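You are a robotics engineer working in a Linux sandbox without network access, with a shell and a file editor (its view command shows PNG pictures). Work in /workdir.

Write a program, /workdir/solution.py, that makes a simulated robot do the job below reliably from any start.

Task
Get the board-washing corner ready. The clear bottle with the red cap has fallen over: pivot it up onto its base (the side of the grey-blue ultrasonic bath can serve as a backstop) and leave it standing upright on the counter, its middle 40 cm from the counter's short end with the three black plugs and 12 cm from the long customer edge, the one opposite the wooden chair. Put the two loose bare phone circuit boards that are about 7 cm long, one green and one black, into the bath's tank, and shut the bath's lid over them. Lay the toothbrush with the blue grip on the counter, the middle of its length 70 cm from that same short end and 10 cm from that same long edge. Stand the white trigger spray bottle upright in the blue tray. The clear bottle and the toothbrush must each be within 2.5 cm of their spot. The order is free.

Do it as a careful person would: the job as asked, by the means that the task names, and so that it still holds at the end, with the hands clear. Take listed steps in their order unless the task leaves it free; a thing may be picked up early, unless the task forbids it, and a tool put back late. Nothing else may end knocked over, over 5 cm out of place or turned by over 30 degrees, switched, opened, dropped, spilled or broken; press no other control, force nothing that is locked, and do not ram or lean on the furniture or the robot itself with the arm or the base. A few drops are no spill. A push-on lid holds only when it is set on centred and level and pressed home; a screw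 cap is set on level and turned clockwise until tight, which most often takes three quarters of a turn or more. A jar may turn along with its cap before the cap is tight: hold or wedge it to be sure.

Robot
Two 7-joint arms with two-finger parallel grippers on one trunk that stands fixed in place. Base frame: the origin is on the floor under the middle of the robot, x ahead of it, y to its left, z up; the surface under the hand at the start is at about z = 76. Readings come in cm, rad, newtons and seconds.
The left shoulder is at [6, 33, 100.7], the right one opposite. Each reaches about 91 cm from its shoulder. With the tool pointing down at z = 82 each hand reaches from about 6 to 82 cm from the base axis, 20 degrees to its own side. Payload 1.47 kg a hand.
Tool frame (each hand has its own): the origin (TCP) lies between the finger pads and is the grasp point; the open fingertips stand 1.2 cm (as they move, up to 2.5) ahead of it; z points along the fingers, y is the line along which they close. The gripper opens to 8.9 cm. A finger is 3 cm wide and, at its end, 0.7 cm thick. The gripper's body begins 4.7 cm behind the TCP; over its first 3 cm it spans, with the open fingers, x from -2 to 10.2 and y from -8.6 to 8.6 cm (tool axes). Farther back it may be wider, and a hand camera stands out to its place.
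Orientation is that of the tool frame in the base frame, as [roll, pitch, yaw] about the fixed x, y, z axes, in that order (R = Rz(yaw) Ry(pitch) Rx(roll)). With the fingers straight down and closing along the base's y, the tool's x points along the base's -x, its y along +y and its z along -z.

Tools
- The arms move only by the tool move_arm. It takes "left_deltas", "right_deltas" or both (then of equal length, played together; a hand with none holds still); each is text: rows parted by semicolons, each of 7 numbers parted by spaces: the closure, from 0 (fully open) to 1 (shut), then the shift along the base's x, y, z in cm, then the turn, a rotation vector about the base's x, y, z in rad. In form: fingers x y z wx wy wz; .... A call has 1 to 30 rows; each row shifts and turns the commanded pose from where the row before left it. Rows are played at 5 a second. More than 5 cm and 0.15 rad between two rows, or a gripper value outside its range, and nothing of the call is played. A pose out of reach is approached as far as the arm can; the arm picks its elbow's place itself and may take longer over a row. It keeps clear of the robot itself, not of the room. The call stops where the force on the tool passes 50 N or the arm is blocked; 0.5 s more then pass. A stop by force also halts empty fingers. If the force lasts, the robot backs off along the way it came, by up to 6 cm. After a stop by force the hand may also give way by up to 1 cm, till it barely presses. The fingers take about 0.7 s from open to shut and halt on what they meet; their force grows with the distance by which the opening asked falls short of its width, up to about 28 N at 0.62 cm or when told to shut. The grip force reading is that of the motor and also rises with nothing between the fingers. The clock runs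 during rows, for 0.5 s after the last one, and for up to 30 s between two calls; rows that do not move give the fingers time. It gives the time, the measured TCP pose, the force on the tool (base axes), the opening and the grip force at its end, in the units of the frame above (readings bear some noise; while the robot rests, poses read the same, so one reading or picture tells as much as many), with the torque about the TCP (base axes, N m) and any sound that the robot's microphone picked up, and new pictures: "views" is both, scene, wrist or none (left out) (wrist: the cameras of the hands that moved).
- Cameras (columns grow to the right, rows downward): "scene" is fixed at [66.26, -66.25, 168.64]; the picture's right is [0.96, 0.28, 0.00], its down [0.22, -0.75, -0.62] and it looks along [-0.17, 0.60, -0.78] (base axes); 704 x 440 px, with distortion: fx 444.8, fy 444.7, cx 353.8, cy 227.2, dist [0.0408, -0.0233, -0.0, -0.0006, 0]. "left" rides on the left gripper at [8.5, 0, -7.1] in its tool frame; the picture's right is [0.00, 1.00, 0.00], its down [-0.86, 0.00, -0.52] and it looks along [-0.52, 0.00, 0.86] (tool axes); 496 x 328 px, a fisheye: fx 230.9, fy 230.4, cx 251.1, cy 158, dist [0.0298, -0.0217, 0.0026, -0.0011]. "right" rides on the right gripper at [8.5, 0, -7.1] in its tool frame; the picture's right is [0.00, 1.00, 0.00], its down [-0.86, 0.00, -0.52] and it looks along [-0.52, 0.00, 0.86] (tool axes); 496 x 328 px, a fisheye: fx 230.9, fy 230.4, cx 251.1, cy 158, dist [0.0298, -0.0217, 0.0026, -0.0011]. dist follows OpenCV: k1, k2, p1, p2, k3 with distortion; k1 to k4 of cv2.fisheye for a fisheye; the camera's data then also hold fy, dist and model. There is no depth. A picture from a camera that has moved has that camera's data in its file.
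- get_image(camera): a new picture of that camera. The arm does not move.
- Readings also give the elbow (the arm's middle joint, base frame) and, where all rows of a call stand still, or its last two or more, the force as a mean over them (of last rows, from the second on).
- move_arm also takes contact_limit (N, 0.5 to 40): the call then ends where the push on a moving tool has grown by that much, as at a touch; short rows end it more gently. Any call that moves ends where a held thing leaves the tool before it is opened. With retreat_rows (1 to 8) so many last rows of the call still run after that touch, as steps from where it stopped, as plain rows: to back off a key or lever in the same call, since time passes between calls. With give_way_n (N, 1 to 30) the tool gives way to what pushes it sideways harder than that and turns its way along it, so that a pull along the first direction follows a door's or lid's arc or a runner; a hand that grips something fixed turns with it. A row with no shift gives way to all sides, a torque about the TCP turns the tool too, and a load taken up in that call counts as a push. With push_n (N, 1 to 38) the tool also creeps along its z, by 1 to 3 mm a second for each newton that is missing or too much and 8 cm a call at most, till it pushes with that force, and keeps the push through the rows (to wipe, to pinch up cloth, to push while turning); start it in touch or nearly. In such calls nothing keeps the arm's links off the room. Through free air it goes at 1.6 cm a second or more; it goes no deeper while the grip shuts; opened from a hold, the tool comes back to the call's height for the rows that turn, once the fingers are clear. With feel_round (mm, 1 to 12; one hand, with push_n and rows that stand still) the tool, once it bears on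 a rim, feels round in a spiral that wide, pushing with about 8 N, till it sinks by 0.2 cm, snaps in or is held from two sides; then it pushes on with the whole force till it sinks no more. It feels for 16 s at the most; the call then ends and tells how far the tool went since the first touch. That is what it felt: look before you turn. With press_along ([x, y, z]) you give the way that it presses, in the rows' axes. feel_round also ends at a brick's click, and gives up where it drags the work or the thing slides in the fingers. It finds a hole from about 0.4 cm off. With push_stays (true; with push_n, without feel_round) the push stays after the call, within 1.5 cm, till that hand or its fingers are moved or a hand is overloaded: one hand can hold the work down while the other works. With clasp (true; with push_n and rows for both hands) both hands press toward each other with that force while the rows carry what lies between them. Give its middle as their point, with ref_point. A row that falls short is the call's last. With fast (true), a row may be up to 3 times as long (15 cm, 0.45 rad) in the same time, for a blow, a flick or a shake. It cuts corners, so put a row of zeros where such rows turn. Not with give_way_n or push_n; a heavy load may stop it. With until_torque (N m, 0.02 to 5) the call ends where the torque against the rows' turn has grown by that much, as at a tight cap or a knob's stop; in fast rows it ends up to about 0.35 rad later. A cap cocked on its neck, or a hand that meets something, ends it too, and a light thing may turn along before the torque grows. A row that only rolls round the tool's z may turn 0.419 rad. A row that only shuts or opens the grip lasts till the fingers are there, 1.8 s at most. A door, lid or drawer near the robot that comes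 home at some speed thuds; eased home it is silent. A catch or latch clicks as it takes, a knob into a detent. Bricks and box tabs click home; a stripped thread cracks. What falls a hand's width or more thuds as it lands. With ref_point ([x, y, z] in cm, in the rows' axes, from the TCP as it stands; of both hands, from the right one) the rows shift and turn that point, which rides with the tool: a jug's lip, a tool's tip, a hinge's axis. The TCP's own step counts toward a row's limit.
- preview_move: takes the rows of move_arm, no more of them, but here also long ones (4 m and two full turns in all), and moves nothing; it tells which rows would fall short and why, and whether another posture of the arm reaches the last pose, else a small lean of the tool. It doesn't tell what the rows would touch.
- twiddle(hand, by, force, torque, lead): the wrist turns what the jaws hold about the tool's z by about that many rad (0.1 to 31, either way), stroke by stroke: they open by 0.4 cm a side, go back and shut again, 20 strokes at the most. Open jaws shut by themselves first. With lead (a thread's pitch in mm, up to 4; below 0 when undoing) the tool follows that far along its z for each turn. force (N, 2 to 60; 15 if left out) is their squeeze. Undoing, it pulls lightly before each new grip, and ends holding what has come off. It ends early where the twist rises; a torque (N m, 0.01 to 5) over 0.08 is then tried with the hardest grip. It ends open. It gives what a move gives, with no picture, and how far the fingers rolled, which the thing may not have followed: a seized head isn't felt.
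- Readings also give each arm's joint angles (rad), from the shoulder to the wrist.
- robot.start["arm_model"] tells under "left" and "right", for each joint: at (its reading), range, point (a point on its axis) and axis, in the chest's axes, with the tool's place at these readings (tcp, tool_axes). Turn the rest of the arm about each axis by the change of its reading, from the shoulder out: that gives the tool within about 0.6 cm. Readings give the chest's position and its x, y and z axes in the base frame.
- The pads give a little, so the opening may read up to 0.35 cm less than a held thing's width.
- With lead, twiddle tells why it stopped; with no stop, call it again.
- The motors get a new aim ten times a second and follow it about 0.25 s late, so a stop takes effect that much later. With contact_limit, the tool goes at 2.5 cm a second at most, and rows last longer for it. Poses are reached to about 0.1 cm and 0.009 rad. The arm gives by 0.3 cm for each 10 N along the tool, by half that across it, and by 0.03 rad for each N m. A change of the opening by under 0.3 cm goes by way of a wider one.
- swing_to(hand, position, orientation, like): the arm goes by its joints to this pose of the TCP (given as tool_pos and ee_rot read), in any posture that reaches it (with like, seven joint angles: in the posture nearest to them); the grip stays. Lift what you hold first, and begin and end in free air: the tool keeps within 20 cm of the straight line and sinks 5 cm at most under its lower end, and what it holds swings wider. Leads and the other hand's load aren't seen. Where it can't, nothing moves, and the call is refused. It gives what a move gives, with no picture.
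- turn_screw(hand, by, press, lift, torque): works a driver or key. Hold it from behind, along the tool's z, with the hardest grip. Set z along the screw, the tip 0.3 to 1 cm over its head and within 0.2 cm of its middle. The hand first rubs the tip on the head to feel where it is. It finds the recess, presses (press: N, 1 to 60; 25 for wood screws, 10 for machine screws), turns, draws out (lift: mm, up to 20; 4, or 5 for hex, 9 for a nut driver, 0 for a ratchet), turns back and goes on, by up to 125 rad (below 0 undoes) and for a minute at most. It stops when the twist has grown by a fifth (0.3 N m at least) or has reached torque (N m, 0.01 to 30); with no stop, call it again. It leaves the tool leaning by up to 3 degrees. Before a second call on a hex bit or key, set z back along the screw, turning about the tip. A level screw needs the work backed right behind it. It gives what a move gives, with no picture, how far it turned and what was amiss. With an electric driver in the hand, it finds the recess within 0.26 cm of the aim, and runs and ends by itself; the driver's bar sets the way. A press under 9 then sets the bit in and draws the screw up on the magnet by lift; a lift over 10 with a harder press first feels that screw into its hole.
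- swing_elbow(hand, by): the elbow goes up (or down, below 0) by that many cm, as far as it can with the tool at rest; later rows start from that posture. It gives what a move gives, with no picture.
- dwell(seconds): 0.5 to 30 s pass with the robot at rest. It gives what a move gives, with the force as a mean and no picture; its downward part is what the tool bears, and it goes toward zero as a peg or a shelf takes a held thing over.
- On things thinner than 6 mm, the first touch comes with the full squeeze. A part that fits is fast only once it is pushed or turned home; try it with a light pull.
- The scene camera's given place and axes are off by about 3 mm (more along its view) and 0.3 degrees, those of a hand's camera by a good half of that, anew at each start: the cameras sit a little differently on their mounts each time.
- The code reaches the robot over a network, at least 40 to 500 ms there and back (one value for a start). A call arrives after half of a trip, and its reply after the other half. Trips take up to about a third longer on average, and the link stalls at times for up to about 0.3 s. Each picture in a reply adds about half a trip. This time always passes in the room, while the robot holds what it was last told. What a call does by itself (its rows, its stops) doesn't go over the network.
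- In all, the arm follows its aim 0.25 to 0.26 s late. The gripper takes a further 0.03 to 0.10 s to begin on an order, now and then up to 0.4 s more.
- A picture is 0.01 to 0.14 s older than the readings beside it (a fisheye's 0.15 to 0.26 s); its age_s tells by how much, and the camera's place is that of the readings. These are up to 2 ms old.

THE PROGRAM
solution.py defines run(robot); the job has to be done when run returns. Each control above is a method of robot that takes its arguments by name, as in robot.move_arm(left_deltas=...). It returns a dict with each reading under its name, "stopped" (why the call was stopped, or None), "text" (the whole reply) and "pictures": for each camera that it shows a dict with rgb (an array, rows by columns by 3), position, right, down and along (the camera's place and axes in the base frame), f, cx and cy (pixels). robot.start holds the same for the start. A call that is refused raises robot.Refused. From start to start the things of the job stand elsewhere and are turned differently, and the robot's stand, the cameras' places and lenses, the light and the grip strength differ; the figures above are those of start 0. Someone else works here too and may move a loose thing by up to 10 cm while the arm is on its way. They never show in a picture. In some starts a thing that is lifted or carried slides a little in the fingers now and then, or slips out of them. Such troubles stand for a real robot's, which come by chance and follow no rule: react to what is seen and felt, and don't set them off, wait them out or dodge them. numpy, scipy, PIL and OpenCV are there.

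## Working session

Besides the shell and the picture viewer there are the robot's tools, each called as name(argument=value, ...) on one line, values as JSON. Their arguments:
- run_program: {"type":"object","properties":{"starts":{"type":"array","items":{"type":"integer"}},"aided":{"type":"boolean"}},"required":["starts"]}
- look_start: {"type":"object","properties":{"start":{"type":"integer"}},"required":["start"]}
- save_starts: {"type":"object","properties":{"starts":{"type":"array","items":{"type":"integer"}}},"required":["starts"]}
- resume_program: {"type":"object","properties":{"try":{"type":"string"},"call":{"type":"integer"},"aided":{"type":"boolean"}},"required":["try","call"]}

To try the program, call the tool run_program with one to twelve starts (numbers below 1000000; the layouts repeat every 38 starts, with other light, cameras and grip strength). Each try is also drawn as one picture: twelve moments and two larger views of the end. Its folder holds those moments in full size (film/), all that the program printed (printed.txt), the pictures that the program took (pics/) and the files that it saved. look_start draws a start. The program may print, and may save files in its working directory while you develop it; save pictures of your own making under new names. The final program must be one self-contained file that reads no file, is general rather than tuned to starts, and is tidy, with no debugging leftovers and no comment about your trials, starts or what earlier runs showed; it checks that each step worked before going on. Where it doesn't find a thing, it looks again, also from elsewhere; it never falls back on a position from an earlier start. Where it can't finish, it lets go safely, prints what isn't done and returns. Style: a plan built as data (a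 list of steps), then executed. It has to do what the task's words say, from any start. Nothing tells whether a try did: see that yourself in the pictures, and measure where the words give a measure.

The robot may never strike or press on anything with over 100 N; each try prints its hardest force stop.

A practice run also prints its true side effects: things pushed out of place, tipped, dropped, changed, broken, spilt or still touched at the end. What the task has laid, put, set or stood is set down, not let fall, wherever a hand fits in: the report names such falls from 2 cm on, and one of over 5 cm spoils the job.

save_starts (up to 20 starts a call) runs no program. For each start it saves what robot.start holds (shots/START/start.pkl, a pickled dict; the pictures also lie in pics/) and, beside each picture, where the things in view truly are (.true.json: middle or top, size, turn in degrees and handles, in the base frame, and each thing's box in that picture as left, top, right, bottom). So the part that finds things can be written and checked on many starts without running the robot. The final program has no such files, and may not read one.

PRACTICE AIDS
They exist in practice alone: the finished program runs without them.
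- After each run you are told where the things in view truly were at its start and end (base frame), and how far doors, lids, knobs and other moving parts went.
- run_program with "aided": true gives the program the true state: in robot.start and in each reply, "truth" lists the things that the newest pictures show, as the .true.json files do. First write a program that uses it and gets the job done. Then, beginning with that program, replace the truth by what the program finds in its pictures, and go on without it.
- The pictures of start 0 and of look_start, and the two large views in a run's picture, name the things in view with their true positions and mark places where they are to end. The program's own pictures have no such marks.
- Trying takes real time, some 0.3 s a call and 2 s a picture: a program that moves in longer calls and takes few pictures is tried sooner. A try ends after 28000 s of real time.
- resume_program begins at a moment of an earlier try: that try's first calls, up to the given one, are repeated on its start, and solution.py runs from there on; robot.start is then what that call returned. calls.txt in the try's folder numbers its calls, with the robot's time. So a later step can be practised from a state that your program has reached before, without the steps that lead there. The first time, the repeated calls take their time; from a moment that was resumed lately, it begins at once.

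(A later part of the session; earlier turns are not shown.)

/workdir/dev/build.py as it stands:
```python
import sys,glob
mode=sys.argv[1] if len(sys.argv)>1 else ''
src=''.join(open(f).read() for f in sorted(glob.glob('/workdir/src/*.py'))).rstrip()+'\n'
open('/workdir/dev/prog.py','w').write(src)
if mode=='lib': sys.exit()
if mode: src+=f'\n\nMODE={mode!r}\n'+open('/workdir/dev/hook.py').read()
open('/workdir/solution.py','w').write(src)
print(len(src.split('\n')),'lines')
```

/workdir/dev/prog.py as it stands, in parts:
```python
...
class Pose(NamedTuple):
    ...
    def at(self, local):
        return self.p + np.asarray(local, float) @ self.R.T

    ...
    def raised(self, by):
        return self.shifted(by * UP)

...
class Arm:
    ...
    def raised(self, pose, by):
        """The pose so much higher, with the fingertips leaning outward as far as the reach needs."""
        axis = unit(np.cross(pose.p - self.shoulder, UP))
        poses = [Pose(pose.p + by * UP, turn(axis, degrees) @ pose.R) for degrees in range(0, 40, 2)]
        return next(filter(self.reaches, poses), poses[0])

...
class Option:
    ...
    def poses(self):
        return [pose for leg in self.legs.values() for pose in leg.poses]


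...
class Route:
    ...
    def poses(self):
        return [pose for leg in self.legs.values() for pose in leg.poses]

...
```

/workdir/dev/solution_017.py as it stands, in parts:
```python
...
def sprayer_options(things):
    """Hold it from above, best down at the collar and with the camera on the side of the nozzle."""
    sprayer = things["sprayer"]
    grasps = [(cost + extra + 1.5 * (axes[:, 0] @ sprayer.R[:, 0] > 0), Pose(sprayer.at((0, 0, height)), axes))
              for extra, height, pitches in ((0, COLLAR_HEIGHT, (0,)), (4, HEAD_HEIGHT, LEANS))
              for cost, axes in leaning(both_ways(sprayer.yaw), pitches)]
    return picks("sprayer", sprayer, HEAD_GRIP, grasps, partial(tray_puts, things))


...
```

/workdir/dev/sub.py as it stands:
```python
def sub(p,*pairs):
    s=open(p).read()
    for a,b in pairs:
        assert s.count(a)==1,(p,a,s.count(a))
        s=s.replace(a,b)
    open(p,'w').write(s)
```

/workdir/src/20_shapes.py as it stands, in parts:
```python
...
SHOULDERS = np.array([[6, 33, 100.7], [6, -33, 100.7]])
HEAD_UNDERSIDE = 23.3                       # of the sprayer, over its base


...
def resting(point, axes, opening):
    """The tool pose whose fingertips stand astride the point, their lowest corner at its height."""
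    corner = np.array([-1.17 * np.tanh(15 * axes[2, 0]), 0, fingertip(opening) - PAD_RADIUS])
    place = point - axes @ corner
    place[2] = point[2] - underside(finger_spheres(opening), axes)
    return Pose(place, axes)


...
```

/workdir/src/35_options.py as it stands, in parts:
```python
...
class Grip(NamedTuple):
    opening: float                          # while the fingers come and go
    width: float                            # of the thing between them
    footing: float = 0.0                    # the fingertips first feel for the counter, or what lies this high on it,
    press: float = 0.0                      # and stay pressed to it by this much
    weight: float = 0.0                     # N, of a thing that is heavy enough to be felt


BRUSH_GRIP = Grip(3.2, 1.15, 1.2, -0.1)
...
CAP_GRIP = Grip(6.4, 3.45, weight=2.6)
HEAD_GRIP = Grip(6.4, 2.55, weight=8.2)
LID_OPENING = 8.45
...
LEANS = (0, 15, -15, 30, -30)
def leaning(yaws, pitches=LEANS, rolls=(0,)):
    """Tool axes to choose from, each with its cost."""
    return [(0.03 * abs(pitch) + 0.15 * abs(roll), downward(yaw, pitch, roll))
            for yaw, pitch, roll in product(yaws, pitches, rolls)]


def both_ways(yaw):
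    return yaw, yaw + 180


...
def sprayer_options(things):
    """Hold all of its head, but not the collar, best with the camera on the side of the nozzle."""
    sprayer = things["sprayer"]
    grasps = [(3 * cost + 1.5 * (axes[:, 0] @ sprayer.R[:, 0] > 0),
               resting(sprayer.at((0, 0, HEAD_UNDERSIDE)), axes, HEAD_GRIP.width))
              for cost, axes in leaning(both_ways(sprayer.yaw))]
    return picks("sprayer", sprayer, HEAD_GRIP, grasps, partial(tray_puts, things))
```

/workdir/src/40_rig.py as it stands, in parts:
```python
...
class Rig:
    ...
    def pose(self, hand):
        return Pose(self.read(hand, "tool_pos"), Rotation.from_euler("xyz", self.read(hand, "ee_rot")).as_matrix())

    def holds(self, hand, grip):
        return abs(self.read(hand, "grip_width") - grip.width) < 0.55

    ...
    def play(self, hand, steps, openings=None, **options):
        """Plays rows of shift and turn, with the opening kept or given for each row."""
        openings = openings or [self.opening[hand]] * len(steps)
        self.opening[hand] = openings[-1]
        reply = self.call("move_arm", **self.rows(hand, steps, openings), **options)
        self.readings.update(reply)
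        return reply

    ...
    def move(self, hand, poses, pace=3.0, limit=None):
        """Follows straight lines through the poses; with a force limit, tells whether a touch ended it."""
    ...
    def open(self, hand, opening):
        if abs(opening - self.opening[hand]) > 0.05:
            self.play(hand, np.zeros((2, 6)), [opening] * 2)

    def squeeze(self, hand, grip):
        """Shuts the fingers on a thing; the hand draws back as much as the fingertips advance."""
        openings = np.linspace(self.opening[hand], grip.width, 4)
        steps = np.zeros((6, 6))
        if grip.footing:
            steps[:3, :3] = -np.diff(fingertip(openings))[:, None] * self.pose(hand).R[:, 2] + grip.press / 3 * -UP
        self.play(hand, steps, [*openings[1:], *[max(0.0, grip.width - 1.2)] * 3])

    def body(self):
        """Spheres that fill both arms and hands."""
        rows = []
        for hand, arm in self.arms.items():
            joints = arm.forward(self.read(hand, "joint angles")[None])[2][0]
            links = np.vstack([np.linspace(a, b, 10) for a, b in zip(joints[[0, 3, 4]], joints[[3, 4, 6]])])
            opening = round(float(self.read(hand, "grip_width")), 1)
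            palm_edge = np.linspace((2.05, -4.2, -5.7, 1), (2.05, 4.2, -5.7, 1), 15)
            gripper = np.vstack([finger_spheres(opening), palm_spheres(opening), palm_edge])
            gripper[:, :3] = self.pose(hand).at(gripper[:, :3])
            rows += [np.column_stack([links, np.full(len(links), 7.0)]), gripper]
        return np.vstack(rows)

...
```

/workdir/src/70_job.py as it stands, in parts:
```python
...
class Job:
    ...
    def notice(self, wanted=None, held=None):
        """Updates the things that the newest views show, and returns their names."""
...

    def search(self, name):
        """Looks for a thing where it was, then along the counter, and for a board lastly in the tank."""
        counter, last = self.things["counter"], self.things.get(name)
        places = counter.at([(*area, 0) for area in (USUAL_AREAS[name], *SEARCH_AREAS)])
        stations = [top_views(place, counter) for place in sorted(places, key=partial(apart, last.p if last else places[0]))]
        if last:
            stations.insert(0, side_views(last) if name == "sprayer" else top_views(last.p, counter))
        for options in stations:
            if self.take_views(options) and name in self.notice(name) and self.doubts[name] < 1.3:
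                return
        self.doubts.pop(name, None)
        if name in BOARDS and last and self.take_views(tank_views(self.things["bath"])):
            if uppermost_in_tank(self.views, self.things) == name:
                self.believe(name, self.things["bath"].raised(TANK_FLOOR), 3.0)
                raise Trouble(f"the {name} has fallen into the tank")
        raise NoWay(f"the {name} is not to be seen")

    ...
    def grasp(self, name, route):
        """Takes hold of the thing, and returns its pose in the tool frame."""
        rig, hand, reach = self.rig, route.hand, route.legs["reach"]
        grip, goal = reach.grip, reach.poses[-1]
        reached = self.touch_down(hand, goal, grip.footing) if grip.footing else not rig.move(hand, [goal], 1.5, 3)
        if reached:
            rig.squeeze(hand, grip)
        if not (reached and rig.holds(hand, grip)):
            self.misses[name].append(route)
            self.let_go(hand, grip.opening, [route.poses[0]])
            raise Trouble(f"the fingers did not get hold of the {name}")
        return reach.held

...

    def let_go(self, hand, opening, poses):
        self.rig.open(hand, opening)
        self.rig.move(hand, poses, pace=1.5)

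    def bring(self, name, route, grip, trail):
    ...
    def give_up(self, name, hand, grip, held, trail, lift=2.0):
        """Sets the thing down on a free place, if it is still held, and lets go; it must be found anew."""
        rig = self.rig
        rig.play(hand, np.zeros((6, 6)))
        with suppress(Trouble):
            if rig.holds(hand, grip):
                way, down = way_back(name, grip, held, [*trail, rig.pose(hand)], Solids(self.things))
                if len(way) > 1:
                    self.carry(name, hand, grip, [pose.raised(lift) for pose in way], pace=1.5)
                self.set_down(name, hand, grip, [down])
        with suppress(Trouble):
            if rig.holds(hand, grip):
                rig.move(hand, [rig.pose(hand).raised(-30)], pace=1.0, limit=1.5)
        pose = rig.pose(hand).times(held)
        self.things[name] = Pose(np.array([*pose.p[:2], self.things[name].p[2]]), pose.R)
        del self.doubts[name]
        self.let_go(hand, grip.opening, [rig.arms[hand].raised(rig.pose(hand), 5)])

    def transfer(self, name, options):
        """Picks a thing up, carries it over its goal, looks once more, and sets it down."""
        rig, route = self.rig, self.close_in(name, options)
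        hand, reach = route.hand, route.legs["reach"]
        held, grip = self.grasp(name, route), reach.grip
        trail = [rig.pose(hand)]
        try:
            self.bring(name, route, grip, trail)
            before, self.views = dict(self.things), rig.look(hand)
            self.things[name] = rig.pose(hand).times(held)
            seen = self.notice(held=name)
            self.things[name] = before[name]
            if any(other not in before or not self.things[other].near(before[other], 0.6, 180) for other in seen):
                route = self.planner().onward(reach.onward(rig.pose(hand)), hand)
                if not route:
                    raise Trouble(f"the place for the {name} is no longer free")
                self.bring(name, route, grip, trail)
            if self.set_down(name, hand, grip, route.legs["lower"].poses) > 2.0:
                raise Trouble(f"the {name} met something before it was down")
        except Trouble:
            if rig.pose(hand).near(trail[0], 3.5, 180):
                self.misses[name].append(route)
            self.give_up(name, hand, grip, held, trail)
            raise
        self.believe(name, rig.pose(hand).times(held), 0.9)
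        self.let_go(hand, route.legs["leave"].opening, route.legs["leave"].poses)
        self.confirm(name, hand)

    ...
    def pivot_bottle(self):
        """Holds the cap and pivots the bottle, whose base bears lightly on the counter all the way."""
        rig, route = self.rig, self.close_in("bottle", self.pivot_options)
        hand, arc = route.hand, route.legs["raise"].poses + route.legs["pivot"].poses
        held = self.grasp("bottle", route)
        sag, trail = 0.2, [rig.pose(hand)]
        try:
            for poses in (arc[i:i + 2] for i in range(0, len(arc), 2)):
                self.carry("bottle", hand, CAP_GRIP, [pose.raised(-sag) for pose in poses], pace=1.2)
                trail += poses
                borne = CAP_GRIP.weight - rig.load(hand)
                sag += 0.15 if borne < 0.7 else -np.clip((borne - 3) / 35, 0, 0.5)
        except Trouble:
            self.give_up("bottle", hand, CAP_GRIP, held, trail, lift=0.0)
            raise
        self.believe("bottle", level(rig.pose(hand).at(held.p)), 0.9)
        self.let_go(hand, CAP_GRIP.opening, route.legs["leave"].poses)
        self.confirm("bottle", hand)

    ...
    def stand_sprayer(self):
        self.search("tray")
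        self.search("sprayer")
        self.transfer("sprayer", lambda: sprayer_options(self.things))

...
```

```bash
cd /workdir; cat dev/sub.py; cat > /tmp/e1.py <<'EOF'
import sys; sys.path.insert(0,'/workdir/dev')
from sub import sub
sub('src/20_shapes.py', ("HEAD_UNDERSIDE = 23.3                       # of the sprayer, over its base\n",
 "COLLAR_HEIGHT, HEAD_HEIGHT = 23.2, 25.9     # where the sprayer can be held\n"))
sub('src/35_options.py',
 ("""    weight: float = 0.0                     # N, of a thing that is heavy enough to be felt
""","""    weight: float = 0.0                     # N, of a thing that is heavy enough to be felt
    sink: float = 0.0                       # of the hand as it opens, so that no ledge stays hooked on a pad
"""),
 ("HEAD_GRIP = Grip(6.4, 2.55, weight=8.2)","HEAD_GRIP = Grip(6.4, 2.85, weight=8.2, sink=0.6)"),
 ('''    """Hold all of its head, but not the collar, best with the camera on the side of the nozzle."""
    sprayer = things["sprayer"]
    grasps = [(3 * cost + 1.5 * (axes[:, 0] @ sprayer.R[:, 0] > 0),
               resting(sprayer.at((0, 0, HEAD_UNDERSIDE)), axes, HEAD_GRIP.width))
              for cost, axes in leaning(both_ways(sprayer.yaw))]
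''','''    """Hold it from above, best down at the collar and with the camera on the side of the nozzle."""
    sprayer = things["sprayer"]
    grasps = [(cost + extra + 1.5 * (axes[:, 0] @ sprayer.R[:, 0] > 0), Pose(sprayer.at((0, 0, height)), axes))
              for extra, height, pitches in ((0, COLLAR_HEIGHT, (0,)), (4, HEAD_HEIGHT, LEANS))
              for cost, axes in leaning(both_ways(sprayer.yaw), pitches)]
'''))
sub('src/40_rig.py',
 ('''    def body(self):
''','''    def release(self, hand, grip):
        """Opens the fingers in three stages, while the hand sinks as far as the grip asks."""
        steps = np.zeros((7, 6))
        steps[0:6:2, 2] = -grip.sink / 3
        stages = np.linspace(grip.width, grip.opening, 4)[1:]
        self.play(hand, steps, [self.opening[hand], *np.repeat(stages, 2)])

    def body(self):
'''))
sub('src/70_job.py',
 ('''    def let_go(self, hand, opening, poses):
        self.rig.open(hand, opening)
        self.rig.move(hand, poses, pace=1.5)
''','''    def unhook(self, hand, grip):
        """Lets go and rises a little; a thing that hangs on is set back and let go anew."""
        rig, start = self.rig, self.rig.pose(hand)
        rig.release(hand, grip)
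        for _ in range(3):
            if not rig.move(hand, [start.raised(1.0)], pace=0.5, limit=3):
                return
            rig.move(hand, [start], pace=0.5)
            rig.squeeze(hand, grip)
            rig.release(hand, grip)

    def let_go(self, hand, grip, poses):
        if grip.sink and self.rig.holds(hand, grip):
            self.unhook(hand, grip)
        self.rig.open(hand, grip.opening)
        self.rig.move(hand, poses, pace=1.5)
'''),
 ("self.let_go(hand, grip.opening, [route.poses[0]])","self.let_go(hand, grip, [route.poses[0]])"),
 ("self.let_go(hand, grip.opening, [rig.arms","self.let_go(hand, grip, [rig.arms"),
 ('self.let_go(hand, route.legs["leave"].opening, route.legs["leave"].poses)','self.let_go(hand, grip, route.legs["leave"].poses)'),
 ('self.let_go(hand, CAP_GRIP.opening, route','self.let_go(hand, CAP_GRIP, route'),
 ('    def search(self, name):\n','    def search(self, name, doubt=1.3):\n'),
 ("name in self.notice(name) and self.doubts[name] < 1.3:","name in self.notice(name) and self.doubts[name] < doubt:"),
 ('self.search("tray")\n','self.search("tray", doubt=2.5)      # the sprayer may hide much of it\n'))
EOF
python3 /tmp/e1.py && python3 dev/build.py slip-sprayer-late-only; sed -n 1,200p runs/025_start177/log.txt | grep -A25 INJECT | cut -c1-210
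```

```text
def sub(p,*pairs):
    s=open(p).read()
    for a,b in pairs:
        assert s.count(a)==1,(p,a,s.count(a))
        s=s.replace(a,b)
    open(p,'w').write(s)
1950 lines
  INJECT sprayer at 49.2 of 61.8 (lift 0.8)
    #39 mo r t109 [47.01, -64.5, 102.31] F [-0.1, -0.1, -8.1] q [ 0.1  0.2 -0.8  1.7  0.1  1.3 -2.6] w 2.39 lim   
    #40 mo r t110 [47.02, -64.57, 102.33] F [0.23, -0.1, -7.9] q [ 0.1  0.2 -0.8  1.7  0.1  1.3 -2.6] w 2.39 lim   
    #41 mo r t128 [58.25, -21.54, 102.69] F [0.5, -0.5, -7.6] q [ 0.6  0.2 -0.4  1.6  0.1  1.3 -1.5] w 2.39 lim 5.739999999999999  
    #42 mo r t130 [58.24, -21.56, 102.7] F [0.17, 0.16, -7.95] q [ 0.6  0.2 -0.4  1.6  0.1  1.3 -1.5] w 2.39 lim   
    #43 mo r t131 [58.34, -21.43, 104.13] F [-0.4, -0.2, -7.6] q [ 0.6  0.2 -0.4  1.6  0.1  1.4 -1.5] w 2.39 lim 5.739999999999999  
    #44 mo r t132 [58.34, -21.42, 104.11] F [0.05, -0.05, -7.73] q [ 0.6  0.2 -0.4  1.6  0.1  1.4 -1.5] w 2.39 lim   
    #45 mo r t134 [58.67, -19.79, 104.24] F [0.2, -0.4, -0.3] q [ 0.6  0.2 -0.4  1.6  0.1  1.4 -1.4] w 2.89 lim 5.739999999999999 TOUCH 
    #46 mo r t135 [58.67, -19.79, 104.22] F [-0.47, 0.03, -0.13] q [ 0.6  0.2 -0.4  1.6  0.1  1.4 -1.4] w 2.42 lim   
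    #47 mo r t137 [58.67, -19.79, 104.22] F [-0.77, 0.09, -0.23] q [ 0.6  0.2 -0.4  1.6  0.1  1.4 -1.4] w 2.42 lim   
    #48 mo r t138 [58.36, -21.51, 106.06] F [0.2, -0.6, -8.4] q [ 0.6  0.2 -0.4  1.5  0.1  1.4 -1.5] w 2.37 lim   
    #49 mo r t140 [58.24, -21.44, 104.25] F [-0.9, 0.2, -5.9] q [ 0.6  0.2 -0.4  1.6  0.1  1.4 -1.5] w 2.37 lim 3.5 TOUCH 
    #50 mo r t141 [58.26, -21.46, 104.25] F [-0.2, 0.9, -5.7] q [ 0.6  0.2 -0.4  1.6  0.1  1.4 -1.5] w 2.37 lim 1.5 TOUCH 
    #51 mo r t142 [58.22, -21.52, 104.25] F [0.0, 0.12, -0.73] q [ 0.6  0.2 -0.4  1.6  0.1  1.4 -1.5] w 6.39 lim   
    #52 mo r t144 [58.29, -21.47, 109.17] F [0.3, 0.5, -0.7] q [ 0.5  0.2 -0.4  1.4  0.1  1.5 -1.5] w 6.39 lim   
stand the spray bottle in the tray: the sprayer has slid down in the fingers or met something
== stand the spray bottle in the tray (real 232 s)
    #53 mo r t145 [58.29, -21.47, 109.17] F [0.08, -0.02, -0.02] q [ 0.5  0.2 -0.4  1.4  0.1  1.5 -1.5] w 8.88 lim   
    #54 mo r t149 [48.99, -6.93, 113.99] F [0.3, 0.0, -0.3] q [ 0.5 -0.3  0.1  2.  -0.4  0.9  0.9] w 8.88 lim   
    #55 mo r t150 [48.99, -6.93, 113.98] F [0.1, -0.09, 0.37] q [ 0.5 -0.3  0.1  2.  -0.4  0.9  0.8] w 8.88 lim   
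      [look 10]
      track bath m0.09 sh1.00 d1.13 [73.5 25.2 76. ] 2 err [0.  0.2 0. ] 2 stale 0.7s
      track bottle kept [67.73 20.28 79.2 ] 178 err [ 0.3   0.41 -0.1 ] -0 0.1s
      track tray m0.17 sh1.00 d0.80 [62.65 -2.6  76.  ] 81 err [0.05 0.1  0.  ] 1 0.2s
      detect sprayer m0.09 sh0.81 d2.06 [ 57.16 -22.36  76.  ] -86 err [-0.17 -0.21  0.  ] -0 2.5s
      track brush kept [ 50.57 -12.95  76.  ] 81 err [0.07 0.05 0.  ] -1 0.1s
```

```bash
cd /workdir; grep -n "tray" runs/025_start177/log.txt | cut -c1-150; ls runs/025_start177; sed -n '/^    #55/,$p' runs/025_start177/log.txt | grep '^    #' | cut -c1-150
```

```text
6:      detect tray m0.04 sh1.00 d1.00 [61.75 -7.85 76.  ] 89 err [-0.25 -0.85  0.  ] -1 2.2s
20:      track tray m0.20 sh1.00 d1.31 [62.05 -6.35 76.  ] 90 err [0.05 0.65 0.  ] 0 stale 0.1s
32:      track tray m0.23 sh1.00 d0.81 [62.05 -6.8  76.  ] 90 err [0.05 0.2  0.  ] 0 0.1s
40:      track tray kept [62.05 -6.8  76.  ] 90 err [0.05 0.2  0.  ] 0 stale 0.0s
48:      track tray m0.24 sh1.00 d0.60 [61.9  -6.95 76.  ] 91 err [-0.1   0.05  0.  ] 1 stale 0.1s
60:      track tray m0.22 sh0.98 d0.51 [62.05 -7.1  76.  ] 90 err [ 0.05 -0.1   0.  ] 0 0.2s
68:      track tray m0.24 sh1.00 d0.52 [62.05 -6.95 76.  ] 90 err [0.05 0.05 0.  ] 0 0.2s
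71:== stand the spray bottle in the tray (real 145 s)
78:      track tray kept [62.05 -6.95 76.  ] 90 err [0.05 0.05 0.  ] 0 0.0s
85:      track tray kept [62.05 -6.95 76.  ] 90 err [0.05 0.05 0.  ] 0 stale 0.0s
92:      track tray kept [62.05 -6.95 76.  ] 90 err [0.05 0.05 0.  ] 0 stale 0.0s
114:stand the spray bottle in the tray: the sprayer has slid down in the fingers or met something
115:== stand the spray bottle in the tray (real 232 s)
122:      track tray m0.17 sh1.00 d0.80 [62.65 -2.6  76.  ] 81 err [0.05 0.1  0.  ] 1 0.2s
130:      track tray kept [62.65 -2.6  76.  ] 81 err [0.05 0.1  0.  ] 1 0.0s
138:      track tray kept [62.65 -2.6  76.  ] 81 err [0.05 0.1  0.  ] 1 0.0s
174:      track tray kept [62.65 -2.6  76.  ] 81 err [0.05 0.1  0.  ] 1 0.0s
184:      track tray kept [62.65 -2.6  76.  ] 81 err [0.05 0.1  0.  ] 1 0.0s
calls.txt
film
film.png
log.txt
look00.pkl
look01.pkl
look02.pkl
look03.pkl
look04.pkl
look05.pkl
look06.pkl
look07.pkl
look08.pkl
look09.pkl
look10.pkl
look11.pkl
look12.pkl
look13.pkl
look14.pkl
look15.pkl
pics
printed.txt
solution.py
    #55 mo r t150 [48.99, -6.93, 113.98] F [0.1, -0.09, 0.37] q [ 0.5 -0.3  0.1  2.  -0.4  0.9  0.8] w 8.88 lim   
    #56 mo r t154 [42.44, -13.32, 114.14] F [-0.1, -0.5, -0.8] q [ 0.4 -0.5  0.4  2.2 -0.8  1.2  1.6] w 8.88 lim   
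    #57 mo r t155 [42.45, -13.31, 114.13] F [-0.2, -0.2, -0.2] q [ 0.4 -0.5  0.4  2.2 -0.8  1.2  1.6] w 8.88 lim   
    #58 sw r t161 [57.22, -24.03, 114.0] F [-0.1, -0.3, 0.3] q [ 0.   0.2  0.   1.3  0.3  1.6 -1.6] w 8.88 lim   
    #59 mo r t162 [57.21, -24.03, 114.0] F [-0.06, -0.14, 0.07] q [ 0.   0.2  0.   1.3  0.3  1.6 -1.6] w 6.4 lim   
    #60 mo r t163 [57.89, -24.0, 110.67] F [-0.3, 0.4, 0.0] q [ 0.   0.2  0.   1.4  0.3  1.5 -1.7] w 6.4 lim   
    #61 mo r t164 [57.89, -24.0, 110.7] F [0.1, 0.14, -0.03] q [ 0.   0.2  0.   1.4  0.3  1.5 -1.7] w 6.4 lim   
    #62 preview every row is in reach
    #63 mo r t165 [57.95, -23.87, 110.7] F [-0.5, -0.4, -0.2] q [ 0.   0.2  0.   1.4  0.3  1.6 -1.7] w 6.36 lim   
    #64 mo r t170 [57.7, -21.63, 101.91] F [-0.4, 0.5, 0.3] q [ 0.1  0.2  0.1  1.7  0.3  1.3 -1.7] w 6.4 lim 3  
    #65 mo r t172 [57.66, -21.64, 101.94] F [-0.28, -0.28, 0.28] q [ 0.1  0.2  0.1  1.7  0.3  1.3 -1.7] w 2.38 lim   
    #66 mo r t174 [57.69, -21.63, 102.92] F [-0.5, 0.1, -7.7] q [ 0.1  0.2  0.1  1.7  0.3  1.3 -1.7] w 2.38 lim   
    #67 mo r t175 [57.7, -21.61, 102.84] F [-0.04, -0.11, -7.7] q [ 0.1  0.2  0.1  1.7  0.3  1.3 -1.7] w 2.38 lim   
    #68 mo r t178 [59.11, -16.54, 102.99] F [0.4, 0.7, -8.3] q [ 0.1  0.2  0.1  1.6  0.3  1.3 -1.5] w 2.38 lim 5.739999999999999  
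    #69 mo r t179 [59.11, -16.55, 102.99] F [-0.02, 0.12, -7.75] q [ 0.1  0.2  0.1  1.6  0.3  1.3 -1.5] w 2.38 lim   
    #70 mo r t180 [58.96, -16.48, 104.39] F [0.2, 0.1, -7.3] q [ 0.1  0.2  0.1  1.6  0.2  1.3 -1.5] w 2.38 lim 5.739999999999999  
    #71 mo r t181 [58.96, -16.49, 104.38] F [0.04, -0.15, -7.74] q [ 0.1  0.2  0.1  1.6  0.2  1.3 -1.5] w 2.38 lim   
    #72 mo r t188 [62.65, -1.99, 104.26] F [0.3, -0.2, -8.1] q [ 0.3  0.5  0.1  1.2  0.2  1.3 -1. ] w 2.38 lim 5.739999999999999  
    #73 mo r t189 [62.65, -2.0, 104.27] F [-0.04, 0.47, -7.88] q [ 0.3  0.5  0.1  1.2  0.2  1.3 -1. ] w 2.38 lim   
    #74 mo r t190 [62.65, -2.0, 104.27] F [0.14, 0.06, -7.94] q [ 0.3  0.5  0.1  1.2  0.2  1.3 -1. ] w 2.38 lim   
    #75 mo r t192 [62.65, -2.0, 104.27] F [0.19, -0.11, -7.78] q [ 0.3  0.5  0.1  1.2  0.2  1.3 -1. ] w 2.38 lim   
    #76 mo r t193 [62.65, -2.0, 104.27] F [-0.21, -0.12, -7.93] q [ 0.3  0.5  0.1  1.2  0.2  1.3 -1. ] w 2.38 lim   
    #77 mo r t194 [62.65, -2.0, 104.27] F [-0.04, -0.01, -7.94] q [ 0.3  0.5  0.1  1.2  0.2  1.3 -1. ] w 2.38 lim 5.739999999999999  
    #78 mo r t196 [62.65, -2.0, 104.27] F [-0.01, -0.02, -7.73] q [ 0.3  0.5  0.1  1.2  0.2  1.3 -1. ] w 2.38 lim   
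    #79 mo r t196 [62.68, -1.97, 104.31] F [0.7, 0.2, -8.0] q [ 0.3  0.5  0.1  1.2  0.2  1.3 -1. ] w 2.38 lim 5.739999999999999  
    #80 mo r t198 [62.61, -1.98, 104.35] F [0.13, 0.09, -8.22] q [ 0.3  0.5  0.1  1.2  0.2  1.3 -1. ] w 2.38 lim   
    #81 mo r t199 [62.77, -2.01, 104.28] F [-0.3, 0.1, -8.4] q [ 0.3  0.5  0.1  1.2  0.2  1.3 -1. ] w 2.38 lim 5.739999999999999  
    #82 mo r t200 [62.77, -2.01, 104.29] F [-0.18, -0.15, -7.91] q [ 0.3  0.5  0.1  1.2  0.2  1.3 -1. ] w 2.38 lim   
    #83 mo r t201 [62.78, -2.07, 102.98] F [0.4, -0.3, -8.3] q [ 0.3  0.5  0.1  1.3  0.2  1.2 -1. ] w 2.38 lim 3.5  
    #84 mo r t203 [62.8, -2.02, 102.29] F [-0.2, -0.4, -5.8] q [ 0.3  0.5  0.1  1.3  0.2  1.2 -1. ] w 2.38 lim 3.5 TOUCH 
    #85 mo r t204 [62.73, -1.97, 102.31] F [-0.21, -0.12, -1.31] q [ 0.3  0.5  0.1  1.3  0.2  1.2 -1. ] w 6.35 lim   
    #86 mo r t206 [62.72, -2.09, 108.37] F [0.5, 0.7, -0.4] q [ 0.3  0.5  0.1  1.1  0.1  1.4 -1. ] w 6.35 lim   
    #87 mo r t207 [62.72, -2.11, 108.38] F [-0.32, 0.1, -0.18] q [ 0.3  0.5  0.1  1.1  0.1  1.4 -1. ] w 6.35 lim   
    #88 mo r t209 [62.72, -2.11, 108.38] F [0.1, 0.04, -0.09] q [ 0.3  0.5  0.1  1.1  0.1  1.4 -1. ] w 8.88 lim   
    #89 mo r t211 [52.67, -3.61, 114.01] F [0.0, 0.7, 0.3] q [ 0.3  0.   0.2  1.6  0.3  1.2 -0.8] w 8.88 lim   
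    #90 mo r t212 [52.7, -3.59, 113.99] F [0.25, 0.03, -0.23] q [ 0.3  0.   0.2  1.6  0.3  1.2 -0.8] w 8.88 lim   
    #91 sw r t215 [25.9, -59.98, 117.97] F [0.7, -0.1, 0.2] q [-0.9 -0.4 -0.   1.8 -0.   1.7 -0. ] w 8.88 lim   
```

run_program(starts=[172,173,175,176,177,179,180,183], aided=true)

```text
start 172: the program ran to its end; ended at 227 s after 82 calls; force stops 0; side effects: none; picture: runs/031_start172/film.png
truly, at the start (base frame, cm): bath fluid bottle middle [57.5, 19.8, 79.5], turned 90.0 degrees; customer side top [52.5, -28.0, 76.0], turned 90.0 degrees; corroded green phone board middle [58.2, 20.2, 76.1], turned 167.0 degrees; ultrasonic tank top [73.5, 20.0, 81.3], turned 90.0 degrees; corroded black phone board middle [56.3, 27.4, 76.1], turned -163.0 degrees; bath lid middle [67.2, 20.0, 91.7], turned to 100.0 degrees (shut 0.0, open 100.0); board brush middle [77.5, -15.0, 76.8], turned 82.0 degrees; alcohol spray middle [52.9, -49.6, 89.5], turned -175.0 degrees; blue parts tray top [61.5, -3.3, 76.3], turned -96.0 degrees; lid middle [48.3, 19.9, 79.5], turned 90.0 degrees; alcohol spray trigger middle [56.5, -49.3, 98.5], turned to -0.0 degrees (shut 0.0, open 20.0)
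truly, at the end (base frame, cm): bath fluid bottle middle [57.5, 19.8, 79.5], turned 90.0 degrees; customer side top [52.5, -28.0, 76.0], turned 90.0 degrees; corroded green phone board middle [58.2, 20.2, 76.1], turned 167.0 degrees; ultrasonic tank top [73.5, 20.0, 81.3], turned 90.0 degrees; corroded black phone board middle [56.3, 27.4, 76.1], turned -163.0 degrees; bath lid middle [67.2, 20.0, 91.7], turned to 100.0 degrees (shut 0.0, open 100.0); board brush middle [50.0, -17.9, 76.8], turned 82.0 degrees; alcohol spray middle [61.3, -2.6, 89.9], turned -100.0 degrees; blue parts tray top [61.5, -3.2, 76.3], turned -96.0 degrees
truly, parts that move: bath lid turns from 0 (shut) to 100 (open) degrees: 100 at the start, 100 to 100 on the way, 100 at the end; alcohol spray trigger turns from 0 (shut) to 20 (open) degrees: -0 at the start, -0 to -0 on the way, -0 at the end; tweezer leg turns from 0 (shut) to 3 (open) degrees: -0 at the start, -0 to -0 on the way, -0 at the end; bath start key slides from 0 (shut) to 2 (open) mm: -0 at the start, -0 to -0 on the way, -0 at the end
All steps are done.

start 173: the program ran to its end; ended at 203 s after 75 calls; force stops 0; side effects: none; picture: runs/031_start173/film.png
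truly, at the start (base frame, cm): bath fluid bottle middle [57.8, 19.9, 79.2], turned 90.0 degrees; customer side top [52.5, -28.0, 76.0], turned 90.0 degrees; corroded green phone board middle [62.0, 33.3, 76.1], turned 155.0 degrees; ultrasonic tank top [73.5, 20.0, 81.3], turned 90.0 degrees; corroded black phone board middle [48.9, 41.8, 76.1], turned -164.0 degrees; bath lid middle [67.2, 20.0, 91.7], turned to 100.0 degrees (shut 0.0, open 100.0); board brush middle [77.5, -15.0, 76.8], turned 82.0 degrees; alcohol spray middle [51.1, -41.3, 89.5], turned 115.0 degrees; blue parts tray top [62.0, -18.0, 76.3], turned 86.0 degrees; lid middle [48.6, 19.9, 79.1], turned 90.0 degrees; alcohol spray trigger middle [52.7, -44.6, 98.5], turned to -0.0 degrees (shut 0.0, open 20.0); blue parts tray middle [62.0, -18.0, 76.8], turned 86.0 degrees; ultrasonic bath plug middle [72.0, 45.9, 87.5], turned 0.0 degrees
truly, at the end (base frame, cm): bath fluid bottle middle [57.8, 19.9, 79.2], turned 90.0 degrees; customer side top [52.5, -28.0, 76.0], turned 90.0 degrees; corroded green phone board middle [62.0, 33.3, 76.1], turned 155.0 degrees; ultrasonic tank top [73.5, 20.0, 81.3], turned 90.0 degrees; corroded black phone board middle [48.9, 41.8, 76.1], turned -164.0 degrees; bath lid middle [67.2, 20.0, 91.7], turned to 100.0 degrees (shut 0.0, open 100.0); board brush middle [50.1, -18.3, 76.8], turned 82.0 degrees; alcohol spray middle [62.2, -18.2, 89.9], turned 79.0 degrees; blue parts tray top [62.0, -18.0, 76.3], turned 86.0 degrees
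truly, parts that move: bath lid turns from 0 (shut) to 100 (open) degrees: 100 at the start, 100 to 100 on the way, 100 at the end; alcohol spray trigger turns from 0 (shut) to 20 (open) degrees: -0 at the start, -0 to -0 on the way, -0 at the end; tweezer leg turns from 0 (shut) to 3 (open) degrees: -0 at the start, -0 to -0 on the way, -0 at the end; bath start key slides from 0 (shut) to 2 (open) mm: -0 at the start, -0 to -0 on the way, -0 at the end
All steps are done.

start 175: the program ran to its end; ended at 439 s after 137 calls; force stops 0; side effects: spirit spray tipped; parts tray was pushed out of place; spirit spray was dropped, not set down; picture: runs/031_start175/film.png
truly, at the start (base frame, cm): bath fluid bottle middle [52.7, 19.8, 79.2], turned 90.0 degrees; customer side top [47.5, -28.0, 76.0], turned 90.0 degrees; corroded green phone board middle [45.3, 19.8, 76.1], turned -159.0 degrees; ultrasonic tank top [68.6, 20.0, 81.3], turned 90.0 degrees; corroded black phone board middle [55.0, 28.0, 76.1], turned -80.0 degrees; bath lid middle [62.3, 20.1, 91.7], turned to 99.7 degrees (shut 0.0, open 100.0); board brush middle [72.5, -15.0, 76.8], turned 82.0 degrees; alcohol spray middle [40.8, -70.5, 89.5], turned 140.0 degrees; blue parts tray top [53.9, -23.4, 76.3], turned -92.0 degrees; lid middle [43.6, 19.8, 79.1], turned 90.0 degrees; blue parts tray middle [53.9, -23.4, 76.8], turned -92.0 degrees; black phone battery middle [66.0, -12.5, 76.3], turned 86.0 degrees; blue phone battery middle [66.5, -2.5, 76.3], turned 104.0 degrees; white phone battery middle [67.5, -20.0, 76.3], turned 98.0 degrees; ultrasonic bath middle [68.6, 17.3, 80.9], turned 90.0 degrees
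truly, at the end (base frame, cm): bath fluid bottle middle [52.7, 19.8, 79.2], turned 90.0 degrees; customer side top [47.5, -28.0, 76.0], turned 90.0 degrees; corroded green phone board middle [45.3, 19.8, 76.1], turned -159.0 degrees; ultrasonic tank top [68.7, 20.2, 81.3], turned 90.0 degrees; corroded black phone board middle [55.0, 28.0, 76.1], turned -80.0 degrees; bath lid middle [62.4, 20.2, 91.7], turned to 100.0 degrees (shut 0.0, open 100.0); board brush middle [45.1, -18.4, 76.8], turned 82.0 degrees; alcohol spray middle [60.6, -7.2, 78.7], turned -176.0 degrees; blue parts tray top [52.9, -34.1, 76.3], turned -126.0 degrees
truly, parts that move: bath lid turns from 0 (shut) to 100 (open) degrees: 99.7 at the start, 99.7 to 100 on the way, 100 at the end; alcohol spray trigger turns from 0 (shut) to 20 (open) degrees: -0 at the start, -0 to -0 on the way, -0 at the end; tweezer leg turns from 0 (shut) to 3 (open) degrees: -0 at the start, -0 to -0 on the way, -0 at the end; fan key slides from 0 (shut) to 2 (open) mm: -0 at the start, -0 to -0 on the way, -0 at the end; bath start key slides from 0 (shut) to 2 (open) mm: -0 at the start, -0 to -0 on the way, -0 at the end
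Not done: stand the spray bottle in the tray

start 176: the program ran to its end; ended at 214 s after 80 calls; force stops 0; side effects: none; picture: runs/031_start176/film.png
truly, at the start (base frame, cm): bath fluid bottle middle [52.8, 19.9, 79.2], turned 90.0 degrees; customer side top [47.5, -28.0, 76.0], turned 90.0 degrees; corroded green phone board middle [43.8, 27.7, 76.1], turned -136.0 degrees; ultrasonic tank top [68.5, 20.0, 81.3], turned 90.0 degrees; corroded black phone board middle [47.4, 40.8, 76.1], turned -91.0 degrees; bath lid middle [62.2, 20.0, 91.7], turned to 100.0 degrees (shut 0.0, open 100.0); board brush middle [72.5, -15.0, 76.8], turned 82.0 degrees; alcohol spray middle [45.6, -72.1, 89.5], turned 140.0 degrees; blue parts tray top [57.0, -12.0, 76.3], turned 90.0 degrees; lid middle [43.6, 19.9, 79.1], turned 90.0 degrees; ultrasonic bath plug middle [67.0, 45.9, 87.5], turned 0.0 degrees; ultrasonic bath middle [68.5, 17.3, 80.9], turned 90.0 degrees; blue parts tray middle [57.0, -12.0, 76.8], turned 90.0 degrees; ultrasonic bath cord middle [67.4, 38.7, 78.0]; bath start key middle [71.1, 9.3, 83.1], slid to -0.0 (shut 0.0, open 0.2)
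truly, at the end (base frame, cm): bath fluid bottle middle [52.8, 19.9, 79.2], turned 90.0 degrees; customer side top [47.5, -28.0, 76.0], turned 90.0 degrees; corroded green phone board middle [43.8, 27.7, 76.1], turned -136.0 degrees; ultrasonic tank top [68.5, 20.0, 81.3], turned 90.0 degrees; corroded black phone board middle [47.4, 40.8, 76.1], turned -91.0 degrees; bath lid middle [62.2, 20.0, 91.7], turned to 100.0 degrees (shut 0.0, open 100.0); board brush middle [45.5, -18.1, 76.8], turned 82.0 degrees; alcohol spray middle [57.0, -12.7, 89.9], turned 92.0 degrees; blue parts tray top [57.0, -12.0, 76.3], turned 90.0 degrees
truly, parts that move: bath lid turns from 0 (shut) to 100 (open) degrees: 100 at the start, 100 to 100 on the way, 100 at the end; bath start key slides from 0 (shut) to 2 (open) mm: -0 at the start, -0 to -0 on the way, -0 at the end; alcohol spray trigger turns from 0 (shut) to 20 (open) degrees: -0 at the start, -0 to -0 on the way, -0 at the end; tweezer leg turns from 0 (shut) to 3 (open) degrees: -0 at the start, -0 to -0 on the way, -0 at the end; fan key slides from 0 (shut) to 2 (open) mm: -0 at the start, -0 to -0 on the way, -0 at the end
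All steps are done.

start 177: the program ran to its end; ended at 240 s after 100 calls; force stops 0; side effects: none; picture: runs/031_start177/film.png
truly, at the start (base frame, cm): bath fluid bottle middle [57.6, 20.3, 79.3], turned 87.0 degrees; customer side top [52.5, -23.0, 76.0], turned 90.0 degrees; corroded green phone board middle [53.1, 31.7, 76.1], turned -117.0 degrees; ultrasonic tank top [73.5, 25.0, 81.3], turned 90.0 degrees; corroded black phone board middle [60.4, 26.2, 76.1], turned -115.0 degrees; bath lid middle [67.2, 25.0, 91.7], turned to 100.0 degrees (shut 0.0, open 100.0); board brush middle [77.5, -10.0, 76.8], turned 82.0 degrees; alcohol spray middle [46.7, -64.4, 89.5], turned -75.0 degrees; blue parts tray top [62.0, -7.0, 76.3], turned 90.0 degrees; lid middle [48.4, 20.7, 79.3], turned 87.0 degrees; blue parts tray middle [62.0, -7.0, 76.8], turned 90.0 degrees
truly, at the end (base frame, cm): bath fluid bottle middle [57.6, 20.3, 79.3], turned 87.0 degrees; customer side top [52.5, -23.0, 76.0], turned 90.0 degrees; corroded green phone board middle [53.1, 31.7, 76.1], turned -117.0 degrees; ultrasonic tank top [73.5, 25.0, 81.3], turned 90.0 degrees; corroded black phone board middle [60.4, 26.2, 76.1], turned -115.0 degrees; bath lid middle [67.2, 25.0, 91.7], turned to 100.0 degrees (shut 0.0, open 100.0); board brush middle [50.4, -13.2, 76.8], turned 86.0 degrees; alcohol spray middle [61.6, -6.4, 89.9], turned -96.0 degrees; blue parts tray top [62.0, -7.0, 76.3], turned 90.0 degrees
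truly, parts that move: bath lid turns from 0 (shut) to 100 (open) degrees: 100 at the start, 100 to 100 on the way, 100 at the end; alcohol spray trigger turns from 0 (shut) to 20 (open) degrees: -0 at the start, -0 to -0 on the way, -0 at the end; tweezer leg turns from 0 (shut) to 3 (open) degrees: -0 at the start, -0 to -0 on the way, -0 at the end; bath start key slides from 0 (shut) to 2 (open) mm: -0 at the start, -0 to -0 on the way, -0 at the end
All steps are done.

start 179: the program ran to its end; ended at 410 s after 141 calls; force stops 0; side effects: spirit spray tipped; spirit spray was dropped, not set down; picture: runs/031_start179/film.png
truly, at the start (base frame, cm): bath fluid bottle middle [57.4, 17.4, 79.3], turned 85.0 degrees; customer side top [52.5, -28.0, 76.0], turned 90.0 degrees; corroded green phone board middle [49.7, 30.4, 76.1], turned 162.0 degrees; ultrasonic tank top [73.5, 20.0, 81.3], turned 90.0 degrees; corroded black phone board middle [62.9, 23.2, 76.1], turned -70.0 degrees; bath lid middle [67.2, 20.0, 91.7], turned to 100.0 degrees (shut 0.0, open 100.0); board brush middle [77.5, -15.0, 76.8], turned 82.0 degrees; alcohol spray middle [54.6, -60.6, 89.5], turned -114.0 degrees; blue parts tray top [62.0, -12.0, 76.3], turned 90.0 degrees; lid middle [48.2, 18.1, 79.3], turned 85.0 degrees; blue parts tray middle [62.0, -12.0, 76.8], turned 90.0 degrees
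truly, at the end (base frame, cm): bath fluid bottle middle [57.4, 17.4, 79.3], turned 85.0 degrees; customer side top [52.5, -28.0, 76.0], turned 90.0 degrees; corroded green phone board middle [49.7, 30.4, 76.1], turned 162.0 degrees; ultrasonic tank top [73.5, 20.0, 81.3], turned 90.0 degrees; corroded black phone board middle [62.9, 23.2, 76.1], turned -70.0 degrees; bath lid middle [67.2, 20.0, 91.7], turned to 100.0 degrees (shut 0.0, open 100.0); board brush middle [50.3, -18.2, 76.8], turned 82.0 degrees; alcohol spray middle [52.8, -41.9, 78.8], turned 13.0 degrees; blue parts tray top [62.0, -12.0, 76.3], turned 90.0 degrees
truly, parts that move: bath lid turns from 0 (shut) to 100 (open) degrees: 100 at the start, 100 to 100 on the way, 100 at the end; alcohol spray trigger turns from 0 (shut) to 20 (open) degrees: -0 at the start, -0 to -0 on the way, -0 at the end; tweezer leg turns from 0 (shut) to 3 (open) degrees: -0 at the start, -0 to -0 on the way, -0 at the end; fan key slides from 0 (shut) to 2 (open) mm: -0 at the start, -0 to -0 on the way, -0 at the end; bath start key slides from 0 (shut) to 2 (open) mm: -0 at the start, -0 to -0 on the way, -0 at the end
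Not done: stand the spray bottle in the tray

start 180: the program ran to its end; ended at 463 s after 134 calls; force stops 0; side effects: spirit spray tipped; dead part tipped; dead part tipped; scrap dish was pushed out of place; dead part was pushed out of place; silver driver was pushed out of place; picture: runs/031_start180/film.png
truly, at the start (base frame, cm): bath fluid bottle middle [52.8, 19.9, 79.2], turned 90.0 degrees; customer side top [47.5, -28.0, 76.0], turned 90.0 degrees; corroded green phone board middle [55.1, 42.4, 76.1], turned -117.0 degrees; ultrasonic tank top [68.5, 20.0, 81.3], turned 90.0 degrees; corroded black phone board middle [59.7, 34.5, 76.1], turned 3.0 degrees; bath lid middle [62.2, 20.0, 91.7], turned to 100.0 degrees (shut 0.0, open 100.0); board brush middle [72.5, -15.0, 76.8], turned 82.0 degrees; alcohol spray middle [55.6, -46.7, 89.5], turned 28.0 degrees; blue parts tray top [54.9, -21.8, 76.3], turned 91.0 degrees; lid middle [43.6, 19.9, 79.1], turned 90.0 degrees; blue parts tray middle [54.9, -21.8, 76.8], turned 91.0 degrees; alcohol spray trigger middle [52.4, -48.4, 98.5], turned to -0.0 degrees (shut 0.0, open 20.0)
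truly, at the end (base frame, cm): bath fluid bottle middle [52.8, 19.9, 79.2], turned 90.0 degrees; customer side top [47.5, -28.0, 76.0], turned 90.0 degrees; corroded green phone board middle [55.1, 42.4, 76.1], turned -117.0 degrees; ultrasonic tank top [68.5, 20.0, 81.3], turned 90.0 degrees; corroded black phone board middle [59.7, 34.5, 76.1], turned 3.0 degrees; bath lid middle [62.2, 20.0, 91.7], turned to 100.0 degrees (shut 0.0, open 100.0); board brush middle [45.5, -17.7, 76.8], turned 81.0 degrees; alcohol spray middle [68.2, -41.7, 79.3], turned 51.0 degrees; blue parts tray top [54.6, -20.5, 76.3], turned 93.0 degrees
truly, parts that move: bath lid turns from 0 (shut) to 100 (open) degrees: 100 at the start, 100 to 100 on the way, 100 at the end; alcohol spray trigger turns from 0 (shut) to 20 (open) degrees: -0 at the start, -0 to -0 on the way, -0 at the end; bath start key slides from 0 (shut) to 2 (open) mm: -0 at the start, -0 to -0 on the way, -0 at the end; tweezer leg turns from 0 (shut) to 3 (open) degrees: -0 at the start, -0 to -0 on the way, -0 at the end
Not done: stand the spray bottle in the tray

start 183: the program ran to its end; ended at 226 s after 87 calls; force stops 0; side effects: none; picture: runs/031_start183/film.png
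truly, at the start (base frame, cm): bath fluid bottle middle [57.7, 19.9, 79.5], turned 90.0 degrees; customer side top [52.5, -28.0, 76.0], turned 90.0 degrees; corroded green phone board middle [61.7, 33.6, 76.1], turned -128.0 degrees; ultrasonic tank top [73.5, 20.0, 81.3], turned 90.0 degrees; corroded black phone board middle [58.5, 20.5, 76.1], turned 83.0 degrees; bath lid middle [67.2, 20.0, 91.7], turned to 100.0 degrees (shut 0.0, open 100.0); board brush middle [77.5, -15.0, 76.8], turned 82.0 degrees; alcohol spray middle [43.5, -44.8, 89.5], turned -114.0 degrees; blue parts tray top [62.0, -12.0, 76.3], turned 90.0 degrees; alcohol spray trigger middle [45.0, -41.4, 98.5], turned to -0.0 degrees (shut 0.0, open 20.0); lid middle [48.5, 19.9, 79.5], turned 90.0 degrees
truly, at the end (base frame, cm): bath fluid bottle middle [57.7, 19.9, 79.5], turned 90.0 degrees; customer side top [52.5, -28.0, 76.0], turned 90.0 degrees; corroded green phone board middle [61.7, 33.6, 76.1], turned -128.0 degrees; ultrasonic tank top [73.5, 20.0, 81.3], turned 90.0 degrees; corroded black phone board middle [58.5, 20.5, 76.1], turned 83.0 degrees; bath lid middle [67.2, 20.0, 91.7], turned to 100.0 degrees (shut 0.0, open 100.0); board brush middle [50.1, -18.2, 76.8], turned 83.0 degrees; alcohol spray middle [62.1, -11.7, 89.9], turned -94.0 degrees; blue parts tray top [62.0, -12.0, 76.3], turned 90.0 degrees
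truly, parts that move: bath lid turns from 0 (shut) to 100 (open) degrees: 100 at the start, 100 to 100 on the way, 100 at the end; alcohol spray trigger turns from 0 (shut) to 20 (open) degrees: -0 at the start, -0 to -0 on the way, -0 at the end; tweezer leg turns from 0 (shut) to 3 (open) degrees: -0 at the start, -0 to -0 on the way, -0 at the end; bath start key slides from 0 (shut) to 2 (open) mm: -0 at the start, -0 to -0 on the way, -0 at the end
All steps are done.
```

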